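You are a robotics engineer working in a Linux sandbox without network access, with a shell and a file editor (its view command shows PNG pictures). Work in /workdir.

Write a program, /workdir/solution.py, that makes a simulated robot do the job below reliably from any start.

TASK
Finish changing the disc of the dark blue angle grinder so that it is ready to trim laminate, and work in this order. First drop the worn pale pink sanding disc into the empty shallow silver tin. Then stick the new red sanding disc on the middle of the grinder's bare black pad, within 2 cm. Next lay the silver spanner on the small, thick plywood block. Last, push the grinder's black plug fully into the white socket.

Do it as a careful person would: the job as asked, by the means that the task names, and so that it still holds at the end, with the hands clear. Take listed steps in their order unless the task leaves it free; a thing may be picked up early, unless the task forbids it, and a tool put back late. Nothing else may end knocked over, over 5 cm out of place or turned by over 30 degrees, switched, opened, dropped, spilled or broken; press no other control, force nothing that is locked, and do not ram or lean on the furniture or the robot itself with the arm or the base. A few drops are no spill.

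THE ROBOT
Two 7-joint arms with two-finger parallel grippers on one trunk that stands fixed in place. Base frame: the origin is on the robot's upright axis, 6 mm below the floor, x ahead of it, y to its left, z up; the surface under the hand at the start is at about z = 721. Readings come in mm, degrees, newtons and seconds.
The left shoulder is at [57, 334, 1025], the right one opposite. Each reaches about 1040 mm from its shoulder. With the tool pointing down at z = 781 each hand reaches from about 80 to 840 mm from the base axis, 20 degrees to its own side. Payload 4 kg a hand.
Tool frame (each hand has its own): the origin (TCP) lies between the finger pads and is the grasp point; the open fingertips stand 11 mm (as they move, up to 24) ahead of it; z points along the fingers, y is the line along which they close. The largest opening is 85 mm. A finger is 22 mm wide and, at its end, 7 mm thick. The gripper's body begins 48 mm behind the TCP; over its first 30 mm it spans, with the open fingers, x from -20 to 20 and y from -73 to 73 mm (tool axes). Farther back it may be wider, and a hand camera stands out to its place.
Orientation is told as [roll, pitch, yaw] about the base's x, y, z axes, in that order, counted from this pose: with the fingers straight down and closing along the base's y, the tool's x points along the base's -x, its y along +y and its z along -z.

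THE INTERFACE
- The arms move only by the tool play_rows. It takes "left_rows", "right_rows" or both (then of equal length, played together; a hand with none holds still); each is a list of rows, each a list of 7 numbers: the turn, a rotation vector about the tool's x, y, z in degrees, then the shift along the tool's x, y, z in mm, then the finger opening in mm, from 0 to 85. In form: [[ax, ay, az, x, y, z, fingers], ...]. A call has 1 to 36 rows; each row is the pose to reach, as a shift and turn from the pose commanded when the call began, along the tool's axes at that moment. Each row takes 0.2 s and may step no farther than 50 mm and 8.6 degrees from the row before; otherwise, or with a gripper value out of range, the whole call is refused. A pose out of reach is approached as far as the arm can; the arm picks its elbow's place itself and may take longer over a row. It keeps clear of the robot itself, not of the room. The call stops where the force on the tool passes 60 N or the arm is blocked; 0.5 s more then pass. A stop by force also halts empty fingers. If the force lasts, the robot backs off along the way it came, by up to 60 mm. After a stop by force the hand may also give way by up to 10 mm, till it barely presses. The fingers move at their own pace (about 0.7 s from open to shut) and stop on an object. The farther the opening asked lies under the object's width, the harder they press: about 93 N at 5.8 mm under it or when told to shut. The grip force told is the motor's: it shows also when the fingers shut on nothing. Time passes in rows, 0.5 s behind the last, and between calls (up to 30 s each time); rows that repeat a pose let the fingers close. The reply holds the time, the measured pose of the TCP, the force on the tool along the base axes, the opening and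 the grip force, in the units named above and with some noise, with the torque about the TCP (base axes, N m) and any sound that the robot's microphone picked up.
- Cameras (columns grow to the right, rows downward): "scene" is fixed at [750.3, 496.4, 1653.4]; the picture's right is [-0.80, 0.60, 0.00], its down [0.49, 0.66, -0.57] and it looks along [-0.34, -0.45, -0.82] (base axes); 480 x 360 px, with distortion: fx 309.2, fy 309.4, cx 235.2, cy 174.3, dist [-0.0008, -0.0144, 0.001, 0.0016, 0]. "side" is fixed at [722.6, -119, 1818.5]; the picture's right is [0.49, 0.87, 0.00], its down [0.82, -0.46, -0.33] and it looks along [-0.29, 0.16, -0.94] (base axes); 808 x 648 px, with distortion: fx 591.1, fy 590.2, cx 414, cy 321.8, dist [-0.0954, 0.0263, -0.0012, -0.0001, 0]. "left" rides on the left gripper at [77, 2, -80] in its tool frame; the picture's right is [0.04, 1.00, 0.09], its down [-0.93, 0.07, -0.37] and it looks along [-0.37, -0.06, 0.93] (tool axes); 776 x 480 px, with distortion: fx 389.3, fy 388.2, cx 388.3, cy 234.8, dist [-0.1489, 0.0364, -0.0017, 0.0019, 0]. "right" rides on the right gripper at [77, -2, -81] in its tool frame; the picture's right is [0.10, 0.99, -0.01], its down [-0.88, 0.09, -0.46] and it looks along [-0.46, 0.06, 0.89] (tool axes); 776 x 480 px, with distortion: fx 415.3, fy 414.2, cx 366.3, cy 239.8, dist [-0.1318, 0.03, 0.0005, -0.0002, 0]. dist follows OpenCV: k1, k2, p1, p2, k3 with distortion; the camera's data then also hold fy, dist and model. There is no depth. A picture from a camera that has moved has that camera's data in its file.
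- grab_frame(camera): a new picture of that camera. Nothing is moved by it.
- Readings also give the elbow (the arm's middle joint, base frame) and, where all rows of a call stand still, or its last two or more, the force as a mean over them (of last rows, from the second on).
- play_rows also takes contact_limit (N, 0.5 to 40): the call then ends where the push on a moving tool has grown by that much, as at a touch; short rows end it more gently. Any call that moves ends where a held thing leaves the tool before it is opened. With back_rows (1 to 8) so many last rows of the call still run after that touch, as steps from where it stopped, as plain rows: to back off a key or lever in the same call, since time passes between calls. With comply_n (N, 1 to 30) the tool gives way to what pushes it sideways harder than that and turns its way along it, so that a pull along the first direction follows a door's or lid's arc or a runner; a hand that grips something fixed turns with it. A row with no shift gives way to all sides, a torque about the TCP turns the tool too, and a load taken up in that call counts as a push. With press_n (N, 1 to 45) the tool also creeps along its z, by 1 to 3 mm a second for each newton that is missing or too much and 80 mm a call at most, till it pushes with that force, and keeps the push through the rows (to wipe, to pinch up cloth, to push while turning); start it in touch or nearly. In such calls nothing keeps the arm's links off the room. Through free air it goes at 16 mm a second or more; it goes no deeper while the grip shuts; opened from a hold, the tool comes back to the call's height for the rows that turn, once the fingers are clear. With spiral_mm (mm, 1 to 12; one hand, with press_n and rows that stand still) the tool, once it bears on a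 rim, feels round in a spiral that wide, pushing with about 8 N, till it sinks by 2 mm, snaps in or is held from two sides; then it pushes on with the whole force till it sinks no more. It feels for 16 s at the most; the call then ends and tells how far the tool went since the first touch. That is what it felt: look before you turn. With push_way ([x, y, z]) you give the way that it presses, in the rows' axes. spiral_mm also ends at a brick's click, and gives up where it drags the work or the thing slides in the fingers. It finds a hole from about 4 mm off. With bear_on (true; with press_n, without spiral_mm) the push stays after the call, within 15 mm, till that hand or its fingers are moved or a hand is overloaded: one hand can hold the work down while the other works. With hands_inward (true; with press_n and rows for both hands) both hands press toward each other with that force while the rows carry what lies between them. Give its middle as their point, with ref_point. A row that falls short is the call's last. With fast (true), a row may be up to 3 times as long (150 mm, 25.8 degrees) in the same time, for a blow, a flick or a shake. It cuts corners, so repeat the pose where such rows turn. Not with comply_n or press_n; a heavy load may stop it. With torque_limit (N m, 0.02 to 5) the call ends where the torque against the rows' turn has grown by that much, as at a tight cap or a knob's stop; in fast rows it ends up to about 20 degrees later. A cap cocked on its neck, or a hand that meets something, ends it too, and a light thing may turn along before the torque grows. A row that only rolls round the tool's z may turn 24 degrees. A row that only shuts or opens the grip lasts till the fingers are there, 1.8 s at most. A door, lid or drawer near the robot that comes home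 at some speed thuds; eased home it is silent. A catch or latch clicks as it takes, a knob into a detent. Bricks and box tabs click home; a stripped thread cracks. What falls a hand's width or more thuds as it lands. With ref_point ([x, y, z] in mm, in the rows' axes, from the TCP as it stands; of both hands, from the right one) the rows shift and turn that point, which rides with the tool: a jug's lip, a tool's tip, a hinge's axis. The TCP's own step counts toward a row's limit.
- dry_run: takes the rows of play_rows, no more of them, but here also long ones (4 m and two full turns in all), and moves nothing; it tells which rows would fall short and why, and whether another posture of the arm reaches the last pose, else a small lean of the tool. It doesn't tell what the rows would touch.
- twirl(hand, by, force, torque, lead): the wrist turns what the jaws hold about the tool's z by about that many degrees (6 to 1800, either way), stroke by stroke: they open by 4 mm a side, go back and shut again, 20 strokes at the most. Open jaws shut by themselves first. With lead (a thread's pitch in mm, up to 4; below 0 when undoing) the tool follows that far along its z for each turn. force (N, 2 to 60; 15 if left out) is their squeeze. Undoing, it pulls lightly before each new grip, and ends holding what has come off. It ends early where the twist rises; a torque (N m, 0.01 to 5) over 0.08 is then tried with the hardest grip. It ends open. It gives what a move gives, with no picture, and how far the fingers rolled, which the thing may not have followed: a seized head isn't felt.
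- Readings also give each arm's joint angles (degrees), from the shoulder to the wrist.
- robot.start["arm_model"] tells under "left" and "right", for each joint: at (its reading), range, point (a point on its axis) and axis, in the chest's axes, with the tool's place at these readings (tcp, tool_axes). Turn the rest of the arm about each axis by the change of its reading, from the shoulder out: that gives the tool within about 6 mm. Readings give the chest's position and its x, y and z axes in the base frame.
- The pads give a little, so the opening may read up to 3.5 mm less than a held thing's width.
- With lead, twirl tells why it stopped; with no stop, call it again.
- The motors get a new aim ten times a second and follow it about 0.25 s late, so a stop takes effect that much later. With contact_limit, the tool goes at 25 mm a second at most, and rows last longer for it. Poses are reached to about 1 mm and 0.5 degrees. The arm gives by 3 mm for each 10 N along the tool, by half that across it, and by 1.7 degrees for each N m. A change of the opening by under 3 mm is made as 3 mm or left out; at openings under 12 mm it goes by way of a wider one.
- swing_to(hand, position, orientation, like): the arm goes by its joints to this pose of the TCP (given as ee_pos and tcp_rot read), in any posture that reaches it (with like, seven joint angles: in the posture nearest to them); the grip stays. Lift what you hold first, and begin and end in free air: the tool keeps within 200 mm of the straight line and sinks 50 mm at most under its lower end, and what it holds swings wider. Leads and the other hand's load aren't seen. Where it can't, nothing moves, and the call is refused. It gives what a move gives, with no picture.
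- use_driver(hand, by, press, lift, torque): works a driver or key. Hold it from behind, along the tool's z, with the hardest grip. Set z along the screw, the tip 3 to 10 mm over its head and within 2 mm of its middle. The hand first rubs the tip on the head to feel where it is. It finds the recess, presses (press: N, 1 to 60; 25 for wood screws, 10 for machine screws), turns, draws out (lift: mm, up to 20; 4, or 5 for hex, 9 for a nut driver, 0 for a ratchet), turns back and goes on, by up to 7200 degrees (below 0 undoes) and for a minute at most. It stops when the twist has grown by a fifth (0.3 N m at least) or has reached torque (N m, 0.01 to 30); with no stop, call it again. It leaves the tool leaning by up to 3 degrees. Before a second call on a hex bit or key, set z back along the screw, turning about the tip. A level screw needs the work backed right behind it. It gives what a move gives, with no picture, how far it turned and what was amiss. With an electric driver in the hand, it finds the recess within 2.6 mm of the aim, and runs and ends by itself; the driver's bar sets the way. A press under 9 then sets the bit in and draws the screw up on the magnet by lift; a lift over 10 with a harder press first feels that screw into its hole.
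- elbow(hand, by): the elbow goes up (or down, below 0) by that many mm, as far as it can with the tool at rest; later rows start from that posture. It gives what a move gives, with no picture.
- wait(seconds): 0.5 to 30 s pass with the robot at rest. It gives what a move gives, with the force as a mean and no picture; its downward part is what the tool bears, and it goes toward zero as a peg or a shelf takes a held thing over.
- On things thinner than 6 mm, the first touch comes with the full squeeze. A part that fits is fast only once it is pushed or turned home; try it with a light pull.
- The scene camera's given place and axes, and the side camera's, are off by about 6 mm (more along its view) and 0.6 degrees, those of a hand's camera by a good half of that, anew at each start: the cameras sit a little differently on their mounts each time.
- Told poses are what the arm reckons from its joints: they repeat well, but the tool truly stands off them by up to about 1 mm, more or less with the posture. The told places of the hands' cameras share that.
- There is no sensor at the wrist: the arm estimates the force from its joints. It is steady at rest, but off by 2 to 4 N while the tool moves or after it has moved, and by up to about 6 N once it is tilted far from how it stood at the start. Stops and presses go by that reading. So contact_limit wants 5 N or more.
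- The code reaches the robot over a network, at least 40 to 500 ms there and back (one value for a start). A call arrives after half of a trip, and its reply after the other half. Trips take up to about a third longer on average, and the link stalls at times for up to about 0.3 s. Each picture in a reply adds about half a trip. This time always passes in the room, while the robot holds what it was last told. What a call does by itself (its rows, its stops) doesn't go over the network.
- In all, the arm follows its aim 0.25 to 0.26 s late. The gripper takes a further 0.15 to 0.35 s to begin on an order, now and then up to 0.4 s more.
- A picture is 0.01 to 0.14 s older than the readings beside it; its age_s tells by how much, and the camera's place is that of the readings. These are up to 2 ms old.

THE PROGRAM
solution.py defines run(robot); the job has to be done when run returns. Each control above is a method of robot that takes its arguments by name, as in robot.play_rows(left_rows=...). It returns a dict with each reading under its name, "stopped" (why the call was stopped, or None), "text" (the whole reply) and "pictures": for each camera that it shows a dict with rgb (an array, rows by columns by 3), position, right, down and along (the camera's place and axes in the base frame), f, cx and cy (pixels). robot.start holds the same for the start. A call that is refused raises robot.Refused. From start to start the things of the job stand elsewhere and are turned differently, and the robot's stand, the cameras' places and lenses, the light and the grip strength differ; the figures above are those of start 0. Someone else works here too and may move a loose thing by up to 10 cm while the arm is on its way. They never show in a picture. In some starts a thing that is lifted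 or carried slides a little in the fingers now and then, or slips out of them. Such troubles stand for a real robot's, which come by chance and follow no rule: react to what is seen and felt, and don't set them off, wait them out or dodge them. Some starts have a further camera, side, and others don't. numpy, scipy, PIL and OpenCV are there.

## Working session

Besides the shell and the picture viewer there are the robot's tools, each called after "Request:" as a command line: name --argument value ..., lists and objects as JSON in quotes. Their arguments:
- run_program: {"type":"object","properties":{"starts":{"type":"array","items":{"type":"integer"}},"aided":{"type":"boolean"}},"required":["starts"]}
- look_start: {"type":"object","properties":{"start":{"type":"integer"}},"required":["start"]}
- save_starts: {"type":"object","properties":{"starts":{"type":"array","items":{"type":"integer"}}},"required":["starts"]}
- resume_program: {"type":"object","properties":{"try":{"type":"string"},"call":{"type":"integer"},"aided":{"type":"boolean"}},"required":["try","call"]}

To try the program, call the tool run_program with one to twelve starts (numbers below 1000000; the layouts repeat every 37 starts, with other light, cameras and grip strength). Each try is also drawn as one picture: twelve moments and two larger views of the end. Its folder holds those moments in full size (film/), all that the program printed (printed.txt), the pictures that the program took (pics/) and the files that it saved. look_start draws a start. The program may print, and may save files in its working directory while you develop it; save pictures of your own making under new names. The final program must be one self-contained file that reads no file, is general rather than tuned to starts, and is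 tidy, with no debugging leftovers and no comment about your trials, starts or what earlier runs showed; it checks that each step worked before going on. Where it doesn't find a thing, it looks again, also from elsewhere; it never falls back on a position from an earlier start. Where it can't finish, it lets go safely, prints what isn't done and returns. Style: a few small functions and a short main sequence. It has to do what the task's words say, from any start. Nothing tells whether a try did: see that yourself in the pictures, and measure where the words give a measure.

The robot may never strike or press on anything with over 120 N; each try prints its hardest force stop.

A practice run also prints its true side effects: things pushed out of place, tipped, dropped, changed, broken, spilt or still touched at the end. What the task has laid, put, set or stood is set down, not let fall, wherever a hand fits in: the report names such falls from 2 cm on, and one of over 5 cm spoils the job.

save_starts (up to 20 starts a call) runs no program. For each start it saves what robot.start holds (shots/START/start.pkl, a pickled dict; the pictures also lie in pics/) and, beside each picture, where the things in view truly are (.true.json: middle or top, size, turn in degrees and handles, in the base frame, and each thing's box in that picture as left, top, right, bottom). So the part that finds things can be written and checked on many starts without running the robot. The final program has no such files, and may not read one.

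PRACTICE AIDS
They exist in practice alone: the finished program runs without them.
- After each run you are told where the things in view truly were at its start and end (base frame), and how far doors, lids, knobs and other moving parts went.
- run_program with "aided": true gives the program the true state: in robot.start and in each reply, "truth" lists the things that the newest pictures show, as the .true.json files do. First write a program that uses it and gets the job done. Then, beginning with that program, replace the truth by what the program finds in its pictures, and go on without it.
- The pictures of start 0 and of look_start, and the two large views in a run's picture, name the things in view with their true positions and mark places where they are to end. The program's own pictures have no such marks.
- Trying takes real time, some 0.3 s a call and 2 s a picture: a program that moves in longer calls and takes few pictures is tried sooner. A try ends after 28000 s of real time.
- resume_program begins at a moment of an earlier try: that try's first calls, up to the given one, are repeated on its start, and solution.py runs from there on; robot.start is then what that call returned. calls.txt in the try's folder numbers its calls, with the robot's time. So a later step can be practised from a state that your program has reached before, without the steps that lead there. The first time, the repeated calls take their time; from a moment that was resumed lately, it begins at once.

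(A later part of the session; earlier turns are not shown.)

```bash
cd /workdir && python3 dev/build.py final && cmp solution.py final_a.py && wc -l solution.py && cat src/f_steps.py
```

```text
1247 lines
1247 solution.py


# ---------------------------------------------------------------- handling

HOVER = 18.0    # from this height the fingertips feel their way down, mm
DRAW = 14.0     # how much deeper the second hold on a disc is, mm


def edge_on(arm, place, way, pitch):
    """The pose with the fingers one above the other, pointing along a bearing and down by pitch."""
    return pose_at(place, way + 90 * arm.side, 90 - pitch, way)


def downward(arm, place, *yaws, rolls=(0, -10, 10, -20, 20)):
    """Poses that stand the fingertips on a place, either way round, upright or leaning, each with its cost."""
    for yaw, half_turn, pitch, roll in itertools.product(yaws, (0, 180), range(-48, 49, 12), rolls):
        axes = turn(UP * (yaw + half_turn)) @ turn([roll, 0, 0]) @ turn([0, pitch, 0]) @ FINGERS_DOWN
        tips = place + np.abs(axes[2]) @ [11, arm.width / 2 + 6, 0] * UP
        pose = by_point(pose_from(tips, axes, arm.side * 130))
        yield 1.5 * abs(pitch) + 2.5 * abs(roll) + abs(pose[5] - arm.pose[5]) / 40, pose


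def hovering(choices, extra=0):
    return [(cost + extra, [shifted(pose, 90 * UP), shifted(pose, HOVER * UP)]) for cost, pose in choices]


def land(arm, low):
    """Feel for the surface under a hovering pose."""
    touched = arm.touch(low) or arm.touch(shifted(low, -(HOVER + 12) * UP))
    log("land", touched, round(low[2] - HOVER - arm.pose[2], 1))
    if not touched or abs(low[2] - HOVER - arm.pose[2]) > 10:
        raise Trouble("the fingers did not land where they should")


def reach_over(shop, arm, place, shift, *yaws, **limits):
    """Bring the shut fingertips above a place from which they are to move on by shift; give the three poses."""
    arm.grip(0)
    return shop.travel(arm, [(cost, [shifted(pose, 60 * UP), pose, shifted(pose, shift)])
                             for cost, pose in downward(arm, place, *yaws)], **limits)


def centred(thing, arm):
    """A thing in the tool's frame, once the fingers have shut on it."""
    load = thing.into_tool(arm.pose)
    return load._replace(place=load.place * [1, 0, 1])


def grasp(arm, load, least, most):
    arm.grip(0)
    if not least < arm.width < most:
        raise Trouble(f"the fingers missed the {load.kind.name}")
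    arm.load, arm.taken_at = load, arm.pose


def release(shop, arm, opening):
    shop.things[arm.load.kind] = arm.load.from_tool(arm.pose)
    arm.load = None
    arm.grip(opening)


# ------------------------------------------------------------------- discs

def take_disc(shop, arm, kind):
    """Pinch the disc where it overhangs, tipping it up about its far edge; draw it out and take a deeper hold."""
    def plan(disc):
        under = [post for post in shop.obstacles(arm, kind) if abs(post[3] - disc.place[2]) < 10]
        for way, pitch in itertools.product(range(-80, 91, 10), (5, 10, 14)):
            edge = disc.place - disc.radius * heading(way)
            depth = min(14, gaps(edge + np.outer([-11, 0, 11], heading(way + 90)), under).min() - 1.5)
            if depth > 5:
                rise = (2 * disc.radius - depth) * np.sin(np.radians(pitch)) + 2
                pinch = by_point(edge_on(arm, edge + depth * heading(way), way, pitch), [0, arm.side * rise, TIP])
                before = shifted(pinch, -45 * heading(way))
                yield 12 * (14 - depth) + 3 * pitch, [shifted(before, 110 * UP), before, pinch, shifted(pinch, 60 * UP)]

    _, before, pinch, lifted = shop.approach(arm, kind, plan, 45)
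    disc, way = shop.things[kind], unit((pinch - before)[:3])
    arm.opening = opening = 2 * (by_point(pinch, -TIP * UP)[2] - disc.place[2]) + 20
    arm.go(before)
    arm.go(pinch, step=8)
    far_edge = (disc.place + disc.radius * way - pinch[:3]) @ axes_of(pinch)[:, 2]
    load = disc._replace(place=(far_edge - disc.radius) * UP, axes=turn([90, 0, 0]))
    grasp(arm, load, 0.4, 5)
    arm.go(shifted(pinch, -DRAW * way), step=5)
    release(shop, arm, opening - 8)
    arm.go(pinch, step=5)
    grasp(arm, load._replace(place=load.place - DRAW * UP), 0.4, 5)
    arm.go(lifted, step=12)


def drop_disc(shop, arm):
    """Stand the disc steeply in the tin, near its far wall, and let it fall flat."""
    def plan(tin):
        for way, pitch in itertools.product(range(-75, 76, 15), (60, 50)):
            edge = np.r_[tin.place[:2], shop.bench + 17] + (tin.radius - 20) * heading(way)
            pose = by_point(edge_on(arm, edge, way, pitch), arm.load.place + arm.load.radius * UP)
            yield abs(way) / 10 + 2 * (60 - pitch), [shifted(pose, 65 * UP), pose]

    above, low = shop.approach(arm, TIN, plan)
    if arm.touch(low) or not has_stayed(shop.things[TIN], [shop.look(arm)]):
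        arm.go(above)
        if apart(shop.things[TIN], shop.inspect(arm, TIN)) > 5:
            raise Trouble("the tin has been moved")
        above, low = shop.travel(arm, plan(shop.things[TIN]))
        arm.touch(low)
    release(shop, arm, 40)
    arm.go(above)


def in_tin(shop, arm, disc):
    if apart(disc, shop.things[TIN]) > 130 or disc.place[2] > shop.bench + 35:
        return False
    return apart(disc, shop.recheck(arm, TIN)) < 35


def lay_disc(shop, arm):
    """Set the disc's far edge on the pad, lower its near edge and draw the fingers out."""
    radius = arm.load.radius

    def plan(pad):
        for way, pitch in itertools.product(range(-70, 51, 10), (25, 32, 40)):
            far = pad.place + (radius - 2) * heading(way)
            landed = by_point(edge_on(arm, far + 6 * UP, way, pitch), arm.load.place + radius * UP)
            near = far - 2 * radius * heading(way)
            lowered = by_point(edge_on(arm, near + 12 * UP, way, pitch), [0, arm.side * 7, 13])
            out = shifted(lowered, -30 * heading(way))
            yield abs(way + 10) / 4 + pitch - 25, [shifted(landed, 70 * UP), landed, lowered, out]

    _, landed, lowered, out = shop.approach(arm, PAD, plan)
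    arm.go(shifted(landed, 12 * UP), step=20)
    arm.go(landed, step=4)
    release(shop, arm, 14)
    arm.touch(lowered)
    arm.go(at_height(out, arm.pose[2] + 1), shifted(out, 100 * UP))


def on_pad(shop, arm, disc):
    pad = shop.things[PAD]
    log("on pad", (disc.place - pad.place).round(1))
    return apart(disc, pad) < pad.radius and abs(disc.place[2] - pad.place[2]) < 12


def nudge_disc(shop, arm):
    """Push the disc's overhanging edge in with the shut fingertips, stopping just short of the pad."""
    disc, pad = shop.things[NEW], shop.things[PAD]
    way = bearing(pad.place - disc.place)
    above, start, end = reach_over(shop, arm, disc.place - (disc.radius + 26) * heading(way) - 9 * UP,
                                   (apart(disc, pad) + 13) * heading(way), way, but=(NEW, PAD))
    arm.go(start, step=12)
    arm.touch(end, 8)
    arm.go(start, above, step=12)


def centre_disc(shop, arm):
    """Nudge the disc to the middle. Where the pad's rim still shows as before, the grinder has slid along."""
    pad = shop.things[PAD]
    disc = laid = shop.things[NEW]
    with contextlib.suppress(NoWay):
        for _ in range(3):
            if apart(disc, pad) > 12:
                nudge_disc(shop, arm)
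                disc = shop.inspect(arm, NEW)
    dragged = rim_under(disc, [pad._replace(place=pad.place + disc.place - laid.place)], shop.views)
    log("centred", round(apart(disc, pad)), round(apart(disc, dragged)), round(dragged.support, 2))
    if apart(disc, dragged if dragged.support > 0.28 else pad) > 19.5:
        raise Trouble("the disc is not in the middle of the pad")


def press_disc(shop, arm):
    """Press the disc's middle firmly onto the pad with the shut fingertips."""
    arm.grip(0)
    above, low = shop.travel(arm, hovering(downward(arm, shop.things[NEW].place, 0, 60, 120)))
    land(arm, low)
    arm.go(shifted(arm.pose, 1.5 * UP))
    arm.press(35, 10)
    log("pressed", arm.pose - low)
    arm.go(above)


# ----------------------------------------------------------------- spanner

def room(shop, arm, points):
    """How far points beside the spanner are from all that stands higher than it."""
    return gaps(points, [post for post in shop.obstacles(arm) if post[3] > shop.things[SPANNER].place[2] + 3]).min(-1)


def spanner_pushes(shop, arm):
    """Pushes at the spanner's middle, near an end or endways: how much nearer and more in the open
    each would leave it, its bearing, its length and where it starts."""
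    def merit(middle):
        up_the_arm = UP + 0.5 * unit(arm.pivots[1] - middle)
        beside, *overhead = room(shop, arm, middle + np.outer([0, 120, 200, 280], up_the_arm))
        return 3 * min(beside, 50) + 1.5 * min(*overhead, 90) - np.linalg.norm(middle[:2])

    spanner, spots = shop.things[SPANNER], np.linspace(-75, 75, 7)
    line = spanner.place + np.outer(spots, spanner.axes[:, 0])
    pushes = [(0, 0), (0, 180), *itertools.product((0, -55, 55), (90, -90))]
    for (lever, aslant), far in itertools.product(pushes, (45, 80)):
        way, run_up = bearing(spanner.axes[:, 0]) + aslant, 30 if aslant % 180 else 106
        start = spanner.place + spanner.scale * (lever * spanner.axes[:, 0] - run_up * heading(way))
        moved = line + np.outer((3000 + lever * spots) / (3000 + lever ** 2), far * heading(way))
        before, after = room(shop, arm, [line, moved])
        gain = merit(moved[3]) - merit(line[3])
        free = room(shop, arm, start) > 16 and (after > np.minimum(before - 5, 15)).all()
        if free and gain > -20 and spanner.place[2] < shop.bench + 12:
            yield gain, way, far + 10, start


def push_spanner(shop, arm):
    """Push the spanner to a better place with the shut fingertips; tell whether there was a way."""
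    shop.spanner_budget += 50
    for gain, way, far, start in sorted(spanner_pushes(shop, arm), key=lambda push: -push[0]):
        with contextlib.suppress(NoWay):
            above, low, _ = reach_over(shop, arm, start + (HOVER - SPANNER.height) * UP, far * heading(way),
                                       way, way + 90, budget=shop.spanner_budget + gain - 30)
            log("push", np.round(start), (far * heading(way)).round(), "gain", round(gain))
            land(arm, low)
            arm.go(shifted(arm.pose, 1.5 * UP))
            arm.touch(shifted(arm.pose, far * heading(way)), 8)
            arm.go(above)
            return True
    return False


def take_spanner(shop, arm, kind):
    """Feel for the bench with the fingers astride the shank, then shut them."""
    def plan(spanner):
        for along in (0, -25, 25, -45, 45):
            spot = spanner.place + along * spanner.axes[:, 0] - SPANNER.height * UP
            if room(shop, arm, spot) > 28:
                yield from hovering(downward(arm, spot, bearing(spanner.axes[:, 0]), rolls=(0, -3, 3)), abs(along))

    above, low = shop.approach(arm, kind, plan, 32, shop.spanner_budget)
    land(arm, low)
    grasp(arm, centred(shop.things[kind], arm), 2, 24)
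    arm.go(above, step=15)


def lay_spanner(shop, arm):
    """Set the spanner down on the middle of the block, if possible level and along it."""
    def holds(block):
        for aslant, roll, pitch in itertools.product(range(0, 360, 15), (0, -12, 12, -24, 24), (0, -7, 7)):
            axes = block.axes @ turn([0, 0, aslant]) @ turn([roll, pitch, 0]) @ arm.load.axes.T
            pose = pose_from(block.place + (SPANNER.height + abs(pitch) / 2) * UP, axes, arm.side * 130)
            cost = abs(wrap(aslant, 180)) / 3 + 2 * abs(roll) + 4 * abs(pitch) + abs(pose[5] - arm.pose[5]) / 15
            yield cost, by_point(pose, arm.load.place)

    above, low = shop.approach(arm, BLOCK, lambda block: hovering(holds(block)))
    land(arm, low)
    arm.go(shifted(arm.pose, 1.5 * UP))
    release(shop, arm, 35)
    arm.go(above)


def on_block(shop, arm, spanner):
    if apart(spanner, shop.things[BLOCK]) > 130 or spanner.place[2] < shop.bench + 12:
        return False
    block = shop.recheck(arm, BLOCK)
    log("on block", ((spanner.place - block.place) @ block.axes).round(1))
    return (np.abs((spanner.place - block.place) @ block.axes[:, :2]) < np.multiply([40, 25], block.scale)).all()


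# -------------------------------------------------------------------- plug

def over_socket(socket, load, pose):
    """Tool poses that hold the plug's pins just above the holes, each with how far it twists the cord."""
    for flip in (1, -1):
        axes = socket.axes * [flip, flip, 1] @ load.axes.T
        over = by_point(pose_from(socket.place + (30 * load.scale + 7) * UP, axes, pose[5]), load.place)
        yield abs(over[5] - pose[5]), over


def take_plug(shop, arm, kind):
    """Grip the plug across its width, in such a way that the arm can also bring it upright over the socket."""
    def plan(plug):
        for half_turn, pitch, roll in itertools.product((0, 180), (0, -15, 15, -30, 30, -45, 45), (0, -12, 12, -24, 24)):
            axes = plug.axes @ turn([0, roll, 0]) @ turn([pitch, 0, 0]) @ turn([0, 0, 90 + half_turn]) @ FINGERS_DOWN
            tips = plug.place + (11 * abs(heading(pitch)[1]) - 7 * plug.scale) / heading(pitch)[0] * -axes[:, 2]
            pose = by_point(pose_from(tips, axes, arm.side * 130))
            back, lifted = shifted(pose, -45 * axes[:, 2]), at_height(pose, shop.bench + 170)
            for twist, over in over_socket(shop.things[SOCKET], plug.into_tool(pose), pose):
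                cost = abs(pitch) + 2 * abs(roll) + twist / 4 + np.linalg.norm(pose[3:5]) / 2
                yield cost, [shifted(back, 70 * UP), back, pose, lifted, shifted(over, 60 * UP), over]

    if apart(shop.things[kind], shop.things[SOCKET]) > 60:
        shop.inspect(arm, SOCKET)
    _, back, pose, lifted, _, _ = shop.approach(arm, kind, plan, 50 * shop.scale)
    arm.go(back, step=20)
    arm.touch(pose)
    plug = shop.things[kind]
    grasp(arm, centred(plug, arm), 29 * plug.scale, 41 * plug.scale)
    arm.go(lifted, step=15)


def insert(arm, over):
    """Feel the pins into the holes and push till the plug snaps home; tell whether they went in."""
    arm.go(over, step=10)
    arm.go(over)
    reply = arm.press(15, 5, spiral_mm=7)
    snap = reply.get("heard")
    log("spiral", (arm.pose - over)[:3].round(1))
    if reply["stopped"] or over[2] - arm.pose[2] > 11:
        snap = arm.press(45, 12).get("heard") or snap
    log("press", (arm.pose - over)[:3].round(1))
    if over[2] - arm.pose[2] < 17:
        arm.go(at_height(arm.pose, over[2]), step=10)
        return False
    if not (snap or arm.press(45, 14, comply_n=3).get("heard")):
        arm.play([shifted(arm.pose, -4 * UP)] * 4)
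        log("TROUBLE", "no snap")
    arm.press(2, 4)
    return True


def push_plug(shop, arm):
    """Insert the plug as it is held, or else tipped either way, since it may have turned between the fingers."""
    above, over = shop.travel(arm, [(twist, [shifted(over, 40 * UP), over])
                                    for twist, over in over_socket(shop.things[SOCKET], arm.load, arm.pose)])
    log("in hand", shop.look(arm) and 0, arm.load.from_tool(arm.pose).place.round(1))
    pins = arm.load.place - 30 * arm.load.axes[:, 2]
    for tilt in (0, 9, -9):
        tipped = pose_from(by_point(over, -pins)[:3], axes_of(over) @ turn([0, tilt, 0]), over[5])
        if insert(arm, by_point(tipped, pins)):
            release(shop, arm, 60)
            return arm.go(shifted(above, 40 * UP))
    arm.go(above)
    put_back(shop, arm)
    raise Trouble("the pins did not find the holes")


def in_socket(shop, arm, plug):
    off = plug.place - shop.things[SOCKET].place
    log("in socket", off.round(1), plug.axes[:, 2].round(2))
    return np.linalg.norm(off[:2]) < 5 and off[2] < 15.3 * plug.scale


# ----------------------------------------------------------------- the job

def put_back(shop, arm):
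    """Set the load down where it was taken."""
    pose = arm.taken_at
    if np.abs(at_height(arm.pose - pose, 0)).max() > 5:
        shop.travel(arm, [(0, [shifted(pose, 70 * UP)])])
    arm.touch(pose)
    release(shop, arm, arm.width + 20)
    away = by_point(pose, 45 * UP)
    arm.haven = shifted(away, 70 * UP)
    arm.go(away, arm.haven, step=15)


def back_off(shop, arm):
    """After trouble: note a lost load, free the fingers and return to free air."""
    if arm.load:
        arm.grip(0)
        if arm.width < 0.4:
            release(shop, arm, 45)
    else:
        arm.grip(np.clip(arm.width + 5, 45, WIDE))
    if arm.haven is not None:
        arm.go(arm.haven, step=15)


def recover(shop, arm, kind, trouble):
    """Get ready for another try; give the arm that is to make it."""
    back_off(shop, arm)
    if not isinstance(trouble, NoWay):
        return arm
    if arm.load:
        put_back(shop, arm)
    return arm if kind is SPANNER and push_spanner(shop, arm) else shop.other(arm)


def bring(shop, arm, kind, take, put, arrived):
    """Take a thing and put it in its place, till it is seen there; give the arm that saw it."""
    why = None
    for tries_left in range(8, -1, -1):
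        try:
            if why:
                arm, why = recover(shop, arm, kind, why), None
            if not arm.load:
                shop.park(shop.other(arm))
                if arrived(shop, arm, shop.inspect(arm, kind)):
                    return arm
                if not tries_left:
                    break
                take(shop, arm, kind)
            put(shop, arm)
        except (Trouble, shop.robot.Refused) as trouble:
            why = trouble
            log("TROUBLE", kind.name, why)
    back_off(shop, arm)
    raise Trouble(why or f"the {kind.name} did not get there")


def bin_worn_disc(shop):
    far = np.linalg.norm((shop.things[TIN].place - shop.left.pivots[1])[:2]) > 820
    bring(shop, shop.right if far else shop.left, WORN, take_disc, drop_disc, in_tin)


def fit_new_disc(shop):
    arm = bring(shop, shop.left, NEW, take_disc, lay_disc, on_pad)
    centre_disc(shop, arm)
    press_disc(shop, arm)


def put_spanner_away(shop):
    shop.park(shop.left)
    bring(shop, shop.left, SPANNER, take_spanner, lay_spanner, on_block)


def plug_in(shop):
    bring(shop, shop.right, PLUG, take_plug, push_plug, in_socket)


def stand_clear(shop):
    for arm in shop.arms:
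        with contextlib.suppress(Trouble, shop.robot.Refused):
            if arm.load:
                put_back(shop, arm)
            if shop.things:
                shop.park(arm)


STEPS = [("finding the things", Shop.survey), ("worn disc into the tin", bin_worn_disc),
         ("new disc onto the pad", fit_new_disc), ("spanner onto the block", put_spanner_away),
         ("plug into the socket", plug_in)]


def run(robot):
    shop = Shop(robot)
    for index, (_, step) in enumerate(STEPS):
        try:
            step(shop)
        except Exception as trouble:
            print(f"Not done: {', '.join(name for name, _ in STEPS[index:])} ({trouble}).")
            break
    stand_clear(shop)
```

```bash
cd /workdir && cat src/a_arm.py && cat dev/ed.py dev/build.py dev/resume.py
```

```text
"""Change the grinder's disc, lay the spanner on the block and plug the grinder in.

Things are found by their outlines and colours in the hand cameras' pictures, moves are
planned round what was found, and each step is checked by another look.
"""
import contextlib
import copy
import itertools
from collections import namedtuple
from dataclasses import dataclass

import cv2
import numpy as np
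from scipy import ndimage, optimize
from scipy.spatial.transform import Rotation

UP = np.array([0.0, 0.0, 1.0])
FINGERS_DOWN = np.diag([-1.0, 1.0, -1.0])
WIDE = 85.0     # largest opening of the fingers, mm
TIP = 24.0      # nearly shut fingertips stand this far ahead of the TCP
ELBOW_OUT = [-30, 28, -75, 85, 28, 90, 135]
AMPLE = 1500    # a budget that allows for awkward routes
BLOCKED = 1e4   # the cost of a route that cannot be taken
TRANSIT = 4     # so many legs of a route lead to above its goal


class Trouble(Exception):
    """A step did not work."""


class NoWay(Trouble):
    """An arm cannot get where it should."""


class Unseen(Trouble):
    """The pictures do not show a thing."""


# ---------------------------------------------------------------- geometry
# A pose is [x, y, z, lean_x, lean_y, yaw]: the tool points down, is turned by
# yaw about the vertical and then leaned by a level rotation vector (degrees).

def unit(v):
    return v / np.linalg.norm(v, axis=-1, keepdims=True)


def heading(angle):
    angle = np.radians(angle)
    return np.stack([np.cos(angle), np.sin(angle), 0 * angle], -1)


def bearing(v):
    return np.degrees(np.arctan2(v[1], v[0]))


def wrap(angle, period=360):
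    return (angle + period / 2) % period - period / 2


def turn(vector):
    return Rotation.from_rotvec(vector, degrees=True).as_matrix()


def turn_of(matrix):
    return Rotation.from_matrix(matrix).as_rotvec(degrees=True)


def axes_of(pose):
    return turn(pose[..., 3:] * [1, 1, 0]) @ turn(pose[..., 3:] * UP) @ FINGERS_DOWN


def pose_at(place, yaw=0.0, lean=0.0, toward=0.0):
    """The pose whose fingers lean out of the vertical toward a bearing."""
    return np.r_[place, lean * heading(toward - 90)[:2], yaw]


def pose_from(place, axes, near_yaw):
    pose = pose_at(place, 0, np.degrees(np.arccos(np.clip(-axes[2, 2], -1, 1))), bearing(axes[:, 2]))
    yaw = bearing(turn(pose[3:]).T @ axes[:, 1]) - 90
    return np.r_[pose[:5], near_yaw + wrap(yaw - near_yaw)]


def shifted(pose, by):
    return np.r_[pose[:3] + by, pose[3:]]


def at_height(pose, z):
    return np.r_[pose[:2], z, pose[3:]]


def by_point(pose, point=TIP * UP):
    """The pose that has a point of the tool, such as its fingertips, where this one has the TCP."""
    return shifted(pose, -axes_of(pose) @ point)


def gaps(points, posts):
    """Distances from points to posts, which are upright cylinders [x, y, foot, top, radius]."""
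    points, (x, y, foot, top, radius) = np.float32(points), np.float32(posts).T
    aside = np.sqrt((points[..., :1] - x) ** 2 + (points[..., 1:2] - y) ** 2) - radius
    above = np.maximum(points[..., 2:] - top, foot - points[..., 2:])
    return np.sqrt(aside.clip(0) ** 2 + above.clip(0) ** 2) + np.maximum(aside, above).clip(None, 0)


# -------------------------------------------------------------------- arms

class Arm:
    """One arm: its readings, its moves and a model that foresees them."""

    def __init__(self, robot, hand):
        self.robot, self.hand = robot, hand
        self.side = 1 if hand == "left" else -1
        model = robot.start["arm_model"][hand]
        chest, origin = np.array(robot.start["chest axes"]), np.array(robot.start["chest position"])
        self.zero, self.limits = np.array(model["at"]), np.array(model["range"]).T
        self.pivots, self.hinges = model["point"] @ chest + origin, unit(model["axis"] @ chest)
        self.zero_tcp, self.zero_axes = model["tcp"] @ chest + origin, turn(turn_of((model["tool_axes"] @ chest).T))
        self.pose, self.opening = np.zeros(6), WIDE
        self.haven = None       # the last pose in free air
        self.load = None        # the thing held, in the tool's frame
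        self.taken_at = None    # the pose in which it was gripped
        self.camera_error = np.zeros(6)
        self.read(robot.start)

    def read(self, reply):
        axes = Rotation.from_euler("xyz", reply[self.hand + "_tcp_rot"], degrees=True).as_matrix() @ FINGERS_DOWN
        self.pose = pose_from(reply[self.hand + "_ee_pos"], axes, self.pose[5])
        self.joints = np.array(reply[self.hand + "_joint angles"])
        self.width = reply[self.hand + "_width"]
        return reply

    def play(self, poses, **options):
        poses, axes = np.array(poses), axes_of(self.pose)
        rows = np.c_[turn_of(axes.T @ axes_of(poses)), (poses[:, :3] - self.pose[:3]) @ axes,
                     np.full(len(poses), self.opening)]
        reply = self.robot.play_rows(**{self.hand + "_rows": rows.tolist()}, **options)
        self.pose = (self.pose + poses[-1]) / 2
        return self.read(reply)

    def steps(self, poses, step):
        rows = [self.pose]
        for pose in poses:
            way = pose - rows[-1]
            count = max(np.linalg.norm(way[:3]) / step, (np.linalg.norm(way[3:5]) + abs(way[5])) / 8)
            rows += list(np.linspace(rows[-1], pose, int(count) + 2)[1:])
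        return rows[1:]

    def go(self, *poses, step=35):
        """Move through the poses in free air."""
        rows = self.steps(poses, step)
        for first in range(0, len(rows), 36):
            stop = self.play(rows[first:first + 36])["stopped"]
            if stop:
                raise Trouble(stop)

    def grip(self, opening):
        self.opening = opening
        self.play([self.pose] * 3)

    def touch(self, pose, force=6):
        """Creep toward a pose till the tool meets something; tell whether it did."""
        step = max(2, np.linalg.norm((pose - self.pose)[:3]) / 35)
        return bool(self.play(self.steps([pose], step), contact_limit=force)["stopped"])

    def press(self, force, rows, **options):
        return self.play([self.pose] * rows, press_n=force, push_way=(-UP @ axes_of(self.pose)).tolist(), **options)

    def forward(self, joints):
        """Tool places and axes, and the joints' points and axes, for rows of joint angles."""
        axes, shift, points, hinges = np.tile(np.eye(3), (len(joints), 1, 1)), 0, [], []
        for angle, pivot, hinge in zip((joints - self.zero).T, self.pivots, self.hinges):
            points.append(axes @ pivot + shift)
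            hinges.append(axes @ hinge)
            axes = axes @ turn(angle[:, None] * hinge)
            shift = points[-1] - axes @ pivot
        return axes @ self.zero_tcp + shift, axes @ self.zero_axes, np.stack(points, 1), np.stack(hinges, 1)

    def follow(self, joints, poses):
        """The least change of the joints that reaches the nearby poses, and what is left over."""
        goal = axes_of(poses)
        for _ in range(3):
            place, axes, points, hinges = self.forward(joints)
            miss = np.c_[(poses[:, :3] - place) / 300, np.radians(turn_of(goal @ axes.mT))]
            rates = np.concatenate([np.cross(hinges, place[:, None] - points) / 300, hinges], 2)
            change = rates @ np.linalg.solve(rates.mT @ rates + 1e-3 * np.eye(6), miss[..., None])
            joints = np.clip(joints + np.degrees(change[..., 0]).clip(-20, 20), *self.limits)
        return joints, points, 300 * np.linalg.norm(miss, axis=1)

    def balls(self, poses, points, loaded=False):
        """Hand, camera, forearm and load as balls: their centres at each pose, and their radii."""
        jaw = self.width / 2
        half = np.array([[6, jaw + 3, 18, 6], [-6, jaw + 3, 18, 6], [0, jaw + 6, -5, 12], [0, jaw + 16, -30, 16],
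                         [0, 45 + jaw / 4, -62 - jaw / 4, 20], [0, 8, -95, 40], [-40, 8, -97, 22], [55, 25, -150, 30]])
        middle = [[0, 0, -145, 46], [0, 0, -200, 48], [0, 0, -255, 48], [77, 0, -90, 28]]
        balls = np.r_[half, half * [1, -1, 1, 1], middle]
        if loaded and self.load:
            balls = np.r_[balls, np.insert(self.load.outline()[0][::4], 3, 6, axis=1)]
        forearm = np.linspace(points[:, 5], points[:, 3], 4, axis=1)
        return (np.concatenate([poses[:, None, :3] + balls[:, :3] @ axes_of(poses).mT, forearm], 1),
                np.r_[balls[:, 3], [55] * 4])

    def posts(self):
        centres, radii = self.balls(self.pose[None], self.forward(self.joints[None])[2])
        return np.c_[centres[0, :, :2], centres[0, :, 2] - radii, centres[0, :, 2] + radii, radii].tolist()

    def rate(self, routes, posts, skip=0):
        """What it costs to follow each route, but for its first legs: more near posts and the joints' limits,
        BLOCKED beyond them. An upper arm that comes upright costs too, since the shoulder may flip there."""
        joints, last = np.tile(self.joints, (len(routes), 1)), self.pose
        gap = play = slant = np.inf
        for leg, goal in enumerate(routes.swapaxes(0, 1)):
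            count = int(np.abs((goal - last) / [35, 35, 35, 10, 10, 15]).max()) + 2
            for poses in np.linspace(last, goal, count):
                joints, points, miss = self.follow(joints, poses)
                if leg < skip:
                    continue
                centres, radii = self.balls(poses, points, leg <= TRANSIT)
                at_start = (20 - np.abs(poses - self.pose).max(1) / 3).clip(0) * (leg < TRANSIT)
                nearest = (gaps(centres, posts) - radii[:, None]).min(1)
                gap = np.minimum(gap, nearest + at_start[:, None] - 10 * (leg < TRANSIT))
                room = np.c_[joints - self.limits[0], self.limits[1] - joints, joints[:, 3] - 8]
                play, slant = np.minimum(play, room.min(1) - miss + at_start), np.minimum(slant, np.abs(joints[:, 1]))
            last = goal
        cost = ((20 - gap).clip(0) ** 2).sum(1) / 6 + 3 * (12 - play).clip(0) + 5 * (10 - slant).clip(0)
        self.debug = gap, play  # log
        return cost + BLOCKED * ((gap.min(1) < -3) | (play < (-5 if skip else 0.5)))

    def transits(self, goal, heights, sidesteps=(0,), lanes=(580, 500, 440, 380), turns=([0, 0], [0, 1], [1, 1])):
        """Ways to get above a goal: straight, or along a lane across the bench, turning before, on or after it."""
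        for z in heights:
            start, end = (at_height(pose, max(pose[2], z)) for pose in (self.pose, goal))
            yield [start, start, end, end]
            for x, aside, lean, yaws in itertools.product(lanes, sidesteps, (1, 0), turns):
                lane = np.array([start, end]) * [0, 1, 1, lean, lean, 1] + [x, aside, 0, 0, 0, 0]
                lane[:, 5] = lane[yaws, 5]
                yield [start, *lane, end]

    def best_route(self, poses, posts, heights):
        for sidesteps in ([0], [-100, 100]):
            routes = np.array([[*transit, *poses] for transit in self.transits(poses[0], heights, sidesteps)])
            lengths = np.linalg.norm(np.diff(np.insert(routes, 0, self.pose, axis=1), axis=1), axis=2).sum(1)
            costs = self.rate(routes, posts) + (lengths - lengths.min()) / 40
            if costs.min() < BLOCKED:
                break
        self.note = "gap %.0f (%d) play %.0f" % (self.debug[0][costs.argmin()].min(), self.debug[0][costs.argmin()].argmin(), self.debug[1][costs.argmin()])  # log
        return routes[costs.argmin()], costs.min()

    def choose(self, options, posts, bench, budget):
        """Of options (cost, poses) the cheapest that can be done within the budget: the way to it, and its poses."""
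        options = list(options)
        if not options:
            raise NoWay("there is no hold for the fingers")
        costs, goals = map(np.array, zip(*options))
        drafts = np.array([[*transit, *poses] for poses in goals
                           for transit in self.transits(poses[0], [0], lanes=[540], turns=[[0, 1]])])
        hopes = costs + self.rate(drafts, posts, TRANSIT).reshape(len(goals), -1).min(1)
        best, least = None, budget
        while hopes.min() < least:
            index = hopes.argmin()
            route, cost = self.best_route(goals[index], posts, (bench + 100, bench + 180, bench + 270, 1130))
            if costs[index] + cost < least:
                best, least = route, costs[index] + cost
                note = self.note  # log
            hopes += 20 + 40 * (np.abs(goals[:, 0, 5] - goals[index, 0, 5]) < 15)
            hopes[index] = BLOCKED
        if best is None:
            raise NoWay(f"the {self.hand} arm has no free way there")
        log("choose", self.hand, best[TRANSIT].round(), "cost %.0f" % least, note)
        return np.split(best, [TRANSIT])

    def unwind(self, *poses):
        """Swing into the posture with the elbow up and out, at the first of the poses that allows it."""
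        for pose in poses:
            angles = Rotation.from_matrix(axes_of(pose) @ FINGERS_DOWN).as_euler("xyz", degrees=True)
            with contextlib.suppress(self.robot.Refused):
                reply = self.robot.swing_to(hand=self.hand, position=pose[:3].tolist(), orientation=angles.tolist(),
                                            like=ELBOW_OUT)
                self.pose = pose
                return self.read(reply)
def sub(f,*pairs):
    f='/workdir/src/'+f; s=open(f).read()
    for a,b in pairs:
        assert a in s,(f,a)
        s=s.replace(a,b)
    open(f,'w').write(s)
def between(f,a,b,new):
    f='/workdir/src/'+f; s=open(f).read(); i=s.index(a); j=s.index(b,i) if b else len(s)
    open(f,'w').write(s[:i]+new+s[j:])
import glob,sys,re
s=''.join(open(f).read() for f in sorted(glob.glob('/workdir/src/[a-z]_*.py')))
if 'final' in sys.argv: s=''.join(l for l in s.splitlines(True) if not (l.strip().startswith('log(') or l.rstrip().endswith('# log')))
else: s+=open('/workdir/dev/logging.txt').read()+''.join(open(f).read() for f in sys.argv[1:])
compile(s,'s','exec'); open('/workdir/solution.py','w').write(s); print(len(s.splitlines()),'lines')
# resume.py RUN_START PIC body.txt : builds a solution.py with restore(robot) giving the Shop as at that picture
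from lab import *
import subprocess
r,i,body=sys.argv[1],int(sys.argv[2]),sys.argv[3]
S=meta(r); p=S[i]
L=lambda x:x.tolist() if hasattr(x,'tolist') else [L(a) for a in x] if isinstance(x,(tuple,list)) else x
err={q['hand']:L(q['err']) for q in S if q['bench']}
T=p['truth']; stands=p.get('stands') or {k:(top(T[n]),np.eye(3),T[n]['size'][0]/98,0) for k,n in(('worn disc','wood stain tin'),('new disc','small wax polish tin')) if n in T}
open('/tmp/res.txt','w').write(f'''

def restore(robot):
    K={{k.name:k for k in globals().values() if isinstance(k,Kind)}}
    mk=lambda n,t: Thing(K[n],np.array(t[0]),np.array(t[1]),t[2],t[3])
    shop=Shop(robot); shop.bench={float(p['bench'])}
    shop.things={{K[n]:mk(n,t) for n,t in {({n:L(t) for n,t in p['things'].items()})}.items()}}
    shop.stands={{K[n]:mk(n,t) for n,t in {({n:L(t) for n,t in stands.items()})}.items()}}
    shop.scale=shop.things[PAD].scale
    for a in shop.arms:
        a.camera_error=np.array({err}.get(a.hand,[0]*6)); st={({h:L(v) for h,v in p['arms'].items()})}[a.hand]
        a.pose[5]=st[0][5]+wrap(a.pose[5]-st[0][5]); a.opening=min(85,a.width)
        if st[2]: a.load=mk(st[3],st[2]); a.taken_at=np.array(st[5]); a.opening=0
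    return shop
'''+open(body).read())
subprocess.run(['python3','build.py','/tmp/res.txt'])
```

```bash
cd /workdir && cat src/e_shop.py && cat dev/t_s2.py dev/fs.sh dev/fs2.sh && ls && ls runs 2>/dev/null | tail -5
```

```text
# ----------------------------------------------------------- the workplace

class Shop:
    """The robot at its bench, and what it knows of the things there."""

    # x, y, yaw and forward lean of the left hand; the leaning views tell how deep the camera sits on its mount
    OVERVIEW = [(440, 380, 10, 0), (440, 200, 0, 0), (370, 60, 0, 0), (470, 60, 80, 0), (560, 120, 110, 22),
                (670, 230, 180, 35), (620, 350, 250, 25), (480, 440, 275, 0), (400, 500, 30, 0)]
    AREA = (570, -30), (310, 620)

    def __init__(self, robot):
        self.robot, self.things, self.stands = robot, {}, {}
        self.left, self.right = self.arms = Arm(robot, "left"), Arm(robot, "right")
        self.bench = self.scale = self.views = None
        self.spanner_budget = 90    # small at first: a push is better than an awkward hold

    def other(self, arm):
        return self.right if arm is self.left else self.left

    def look(self, arm):
        return View(arm, self.robot.grab_frame(camera=arm.hand)["pictures"][arm.hand])

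    def overview(self, z=1140):
        """Views from high above each free arm's half of the bench; the arms begin and end parked."""
        views = []
        for arm, (x, y, yaw, lean) in itertools.product(self.arms, self.OVERVIEW):
            if not arm.load:
                arm.go(pose_at([x, arm.side * y, z + lean], arm.side * yaw, lean))
                views.append(self.look(arm))
        return views

    def survey(self):
        """Find the bench and all on it; for what is not seen at first, look again from higher up."""
        for arm in self.arms:
            arm.go(at_height(arm.pose, max(arm.pose[2], 1100)))
            arm.unwind(pose_at([430, arm.side * 280, 1120]))
            arm.go(pose_at([450, arm.side * 450, 1140], arm.side * 30))
        views = self.overview()
        try:
            self.take_stock(views)
        except Unseen:
            self.take_stock(views + self.overview(1200))

    def take_stock(self, views):
        self.bench = calibrate(views, self.arms)
        for kind in (PAD, GRINDER, WORN, NEW, TIN, TUB, BOTTLE, BLOCK, SOCKET, SPANNER, PLUG):
            area = (self.things[PAD].place, (220, 220)) if kind is GRINDER else self.AREA
            heights = self.bench + kind.height + 7.0 * np.arange(-(kind.height // 60), kind.height // 60 + 1)
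            self.locate(kind, views, *area, heights, self.scale if kind in (PLUG, SPANNER, GRINDER) else None)
            self.scale = self.things[PAD].scale

    def unhidden(self, kind, views):
        """The views without the parts where tall things would hide this kind."""
        tall = [self.posts_of(other)[0] for other in self.things
                if other is not kind and (other.height > 50 or other is BOTTLE)]
        tall += [stand.post(self.bench) for stand in self.stands.values()]
        return [view.without(tall) for view in views] if kind.height < 30 else views

    def locate(self, kind, views, centre, reach, heights, scale):
        thing = self.things[kind] = find(kind, self.unhidden(kind, views), centre, reach, heights, scale)
        if kind in (WORN, NEW) and abs(thing.place[2] - self.bench - kind.height) < 15:
            if not any(gaps(thing.place, [under.post()]) < 8 for under in (self.things[PAD], *self.stands.values())):
                self.stands[kind] = find_stand(thing, views)
                log("stand", self.stands[kind].place.round())
        return thing

    def posts_of(self, kind):
        """The room that a thing takes up."""
        thing, pad, foot, size = self.things[kind], self.things[PAD], self.bench, self.scale
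        if kind is BOTTLE:
            return [[*thing.place[:2], foot, foot + 280 * size, 46 * size],
                    [*thing.place[:2], foot + 240 * size, foot + 285 * size, 72 * size]]
        if kind is GRINDER:
            way = size * unit((thing.place - pad.place)[:2])
            return [[*pad.place[:2] + way * along, foot, foot + 70 * size, 36 * size] for along in (70, 125, 180, 235)]
        if kind is PAD:
            carcass = [*pad.place[:2] + np.multiply(size, [-10, 290]), foot, foot + 160 * size, 195 * size]
            return [pad.post(foot), carcass]
        if kind in (BLOCK, SOCKET):
            length, width, _ = thing.scale * kind.outline[:, :3].max(0) - 20
            spots = [thing.place + thing.axes @ [x * length, y * width, 0] for x in (-1, 0, 1) for y in (-1, 1)]
            return [[x, y, foot, top, 23] for x, y, top in spots]
        if kind in (SPANNER, PLUG):
            return []
        return [thing.post(thing.place[2] if kind in (WORN, NEW) else foot)]

    def obstacles(self, arm, *but):
        """Posts for the bench, the robot's beam, trunk and shoulders, the other arm and the things."""
        posts = [[0, 0, 0, self.bench, 2000], [-1870, 0, 0, 741, 2000], [0, 0, 0, 2000, 50],
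                 [57, 334, 0, 1090, 55], [57, -334, 0, 1090, 55]]
        posts += [stand.post(self.bench) for stand in self.stands.values()]
        for kind in self.things:
            if kind not in (*but, arm.load and arm.load.kind):
                posts += self.posts_of(kind)
        return posts + self.other(arm).posts()

    def travel(self, arm, options, but=(), budget=AMPLE):
        """Go to the first pose of the best option; give its poses."""
        transit, poses = arm.choose(options, self.obstacles(arm, *but), self.bench, budget)
        arm.haven = None
        arm.go(*transit, poses[0])
        arm.haven = poses[0]
        return poses

    def park(self, arm):
        """Take an arm out of the way, and back to its usual posture."""
        poses = [pose_at([420, arm.side * 480, 1140], arm.side * yaw) for yaw in (70, 130, 190, 10, 250, -50, 310)]
        if np.abs(arm.pose - poses[0]).max() > 50:
            self.travel(arm, [(abs(pose[5] - poses[0][5]), [pose]) for pose in poses])
            if not arm.load and (np.abs(arm.joints - ELBOW_OUT)[1:] > [40, 40, 90, 90, 90, 180]).any():
                arm.unwind(*poses[:4])

    def look_at(self, arm, target, way, earlier):
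        """A view of the target along about this bearing, unlike the earlier views and with nothing in between."""
        def options():
            for yaw, slant, (far, swing) in itertools.product(arm.side * np.arange(-60, 301, 20), (32, 17, 47),
                                                              [(290, 0), (370, 0), (490, 0), (290, -45), (290, 45)]):
                sight = axes_of(pose_at(target, 0, slant, yaw + swing))[:, 2]
                hidden = (gaps(target - np.linspace(70, far, 12)[:, None] * sight, posts).min(1) < 20).sum()
                alike = sum(max(0, 0.5 - np.linalg.norm(sight - unit(target - view.place))) for view in earlier)
                cost = abs(wrap(yaw + swing - way)) / 2 + abs(yaw - arm.pose[5]) / 40 + abs(slant - 32) + abs(swing) / 2
                pose = pose_at(target - far * sight, yaw, slant - 27 - abs(swing) / 5 + 12 * bool(arm.load), yaw)
                yield cost + (far - 290) / 5 + 25 * hidden + 250 * alike, [by_point(pose, [77, 0, -80])]

        if not arm.load and arm.opening < WIDE:
            arm.grip(WIDE)
        posts = self.obstacles(arm)
        self.travel(arm, options())
        return self.look(arm)

    def look_round(self, arm, target, turns):
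        self.views, ways = [], bearing(target - arm.pivots[1]) + arm.side * np.array(turns)
        for way in sorted(ways, reverse=bool(arm.pose[5] > ways.mean())):
            self.views.append(self.look_at(arm, target, way, self.views))

    def whereabouts(self, arm, kind, heights, scale):
        """Where a thing may be: in its last place, else at the best matches around that in views from high above."""
        last = self.things[kind].place
        yield last
        self.park(arm)
        matches = search(kind, self.unhidden(kind, self.overview()), last, (200, 200), heights, scale)
        yield from (match.place for match in matches if match.support > 0.05)

    def inspect(self, arm, kind):
        """Find a thing anew, in close views from several sides."""
        levels = {WORN: range(2, 140, 9), NEW: range(2, 140, 9), SPANNER: (4, 21), PLUG: (18, 30, 42, 58)}
        heights = self.bench + self.scale * np.array(levels.get(kind, [kind.height]))
        scale = self.scale if kind is SPANNER else self.things[kind].scale
        for place in self.whereabouts(arm, kind, heights, scale):
            with contextlib.suppress(Unseen):
                for _ in range(3):
                    self.look_round(arm, place, (0, 90, 180, 270) if kind is PLUG else (0, 70, 140))
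                    thing = self.locate(kind, self.views, place, (130, 130), heights, scale)
                    if np.linalg.norm((thing.place - place)[:2]) < 50:
                        return thing
                    place = thing.place
        raise Unseen(f"the {kind.name} is not to be found")

    def recheck(self, arm, kind):
        """A thing as it is now, if the latest close views show that it has been moved."""
        return self.things[kind] if has_stayed(self.things[kind], self.views) else self.inspect(arm, kind)

    def approach(self, arm, kind, plan, opening=0, budget=AMPLE):
        """Go to where plan(thing) begins, till a look from there shows that the thing has stayed in its place."""
        moved = np.inf
        for _ in range(4):
            thing = self.things[kind]
            if not arm.load:
                arm.grip(opening)
            poses = self.travel(arm, plan(thing), [] if arm.load else [kind], budget)
            if has_stayed(thing, [self.look(arm)]) or moved < 5:
                return poses
            moved = apart(self.inspect(arm, kind), thing)
        raise Trouble(f"the {kind.name} does not stay in its place")
__name__='x'
exec(open('/workdir/dev/t_stuck.py').read())
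for pl,yaw in(([699,101],-162.),([725,115],-164.),([745,128],-166.),([755,112],-176.)):
    shop=state('54_127',36); arm=shop.left; VERB=False
    shop.things[SPANNER]=shop.things[SPANNER]._replace(place=np.array([*pl,705.]),axes=turn(UP*yaw))
    print(pl,np.round(shop.posts_of(BOTTLE)).tolist() if pl[0]==699 else '')
    for hand in shop.arms:
      for g,way,far,start in sorted(spanner_pushes(shop,hand),key=lambda p:-p[0]):
        s2=state('54_127',36); s2.things=shop.things; OUT.clear(); a2=s2.left
        if hand is shop.right: s2.park(s2.left); a2=s2.right
        try: reach_over(s2,a2,start+14*UP,far*heading(way),way,way+90); c=OUT[-1][1][3]
        except NoWay: c='no'
        print('  ',hand.hand,'push gain',round(g),(far*heading(way))[:2].round(),start[:2].round(),c)
      s2=state('54_127',36); s2.things=dict(shop.things); a2=s2.left; has_stayed=lambda *a:True; s2.spanner_budget=1500; s2.robot.w=14
      if hand is shop.right: s2.park(s2.left); a2=s2.right
      OUT.clear()
      try: take_spanner(s2,a2,SPANNER); lay_spanner(s2,a2)
      except Trouble as t: print('  ',t)
      print('  ',hand.hand,[(w,a[3],a[4]) for w,a in OUT if a[0]=='choose'])
export OMP_NUM_THREADS=1 OPENBLAS_NUM_THREADS=1
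(python3 fake.py -s "$@" $(seq 0 17) > /tmp/f1 2>&1 &  python3 fake.py -s "$@" $(seq 18 36) > /tmp/f2 2>&1; wait); cat /tmp/f1 /tmp/f2 | grep -E '!|Not|Error|File' | sed -E 's/ arm has no free way there//g; s/bring !spanner/!/g; s/rows [0-9]+ calls [0-9]+ //; s/bring !there is no hold for the fingers/!hold/g; s/ +/ /g; s/\.//g' | cut -c1-220
for m in "$@"; do sh fs.sh $m >/dev/null; echo "$m:" $(cat /tmp/f1 /tmp/f2 | tr -d '\n' | sed -E 's/(spanner \[)/\n\1/g' | python3 -c "
import sys,re
for l in open('/tmp/f1').read().replace('.\n',' ').splitlines()+open('/tmp/f2').read().replace('.\n',' ').splitlines():
    n=l.count('bring !')
    if n or 'Error' in l: print(re.findall(r'(\d+) rows',l)[0]+':'+str(n)+('FAIL' if 'Not done' in l else ''),re.findall(r'spanner (\[.*?\])',l)[:1] if n>4 else '')
"); done
data
dev
final_a.py
pics
runs
shots
solution.py
src
src_034
src_038
src_051
src_053
start0
053_start134
054_start123
054_start127
054_start134
055_start123
```

```bash
cd /workdir && cat runs/055_start123/printed.txt | cut -c1-400 | head -60; grep -h -E "^(spiral|press) |spiral|^press" runs/05[1-4]*/printed.txt | head -80
```

```text
{'stopped': None, 'heard': None, 'right_ee_pos': [413.1, -409.9, 798.3], 'right_tcp_rot': [2.7, 1.5, -175.6], 'right_width': 34.4, 'right_ft_force': [-10.0, -0.8, 43.8]}
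```

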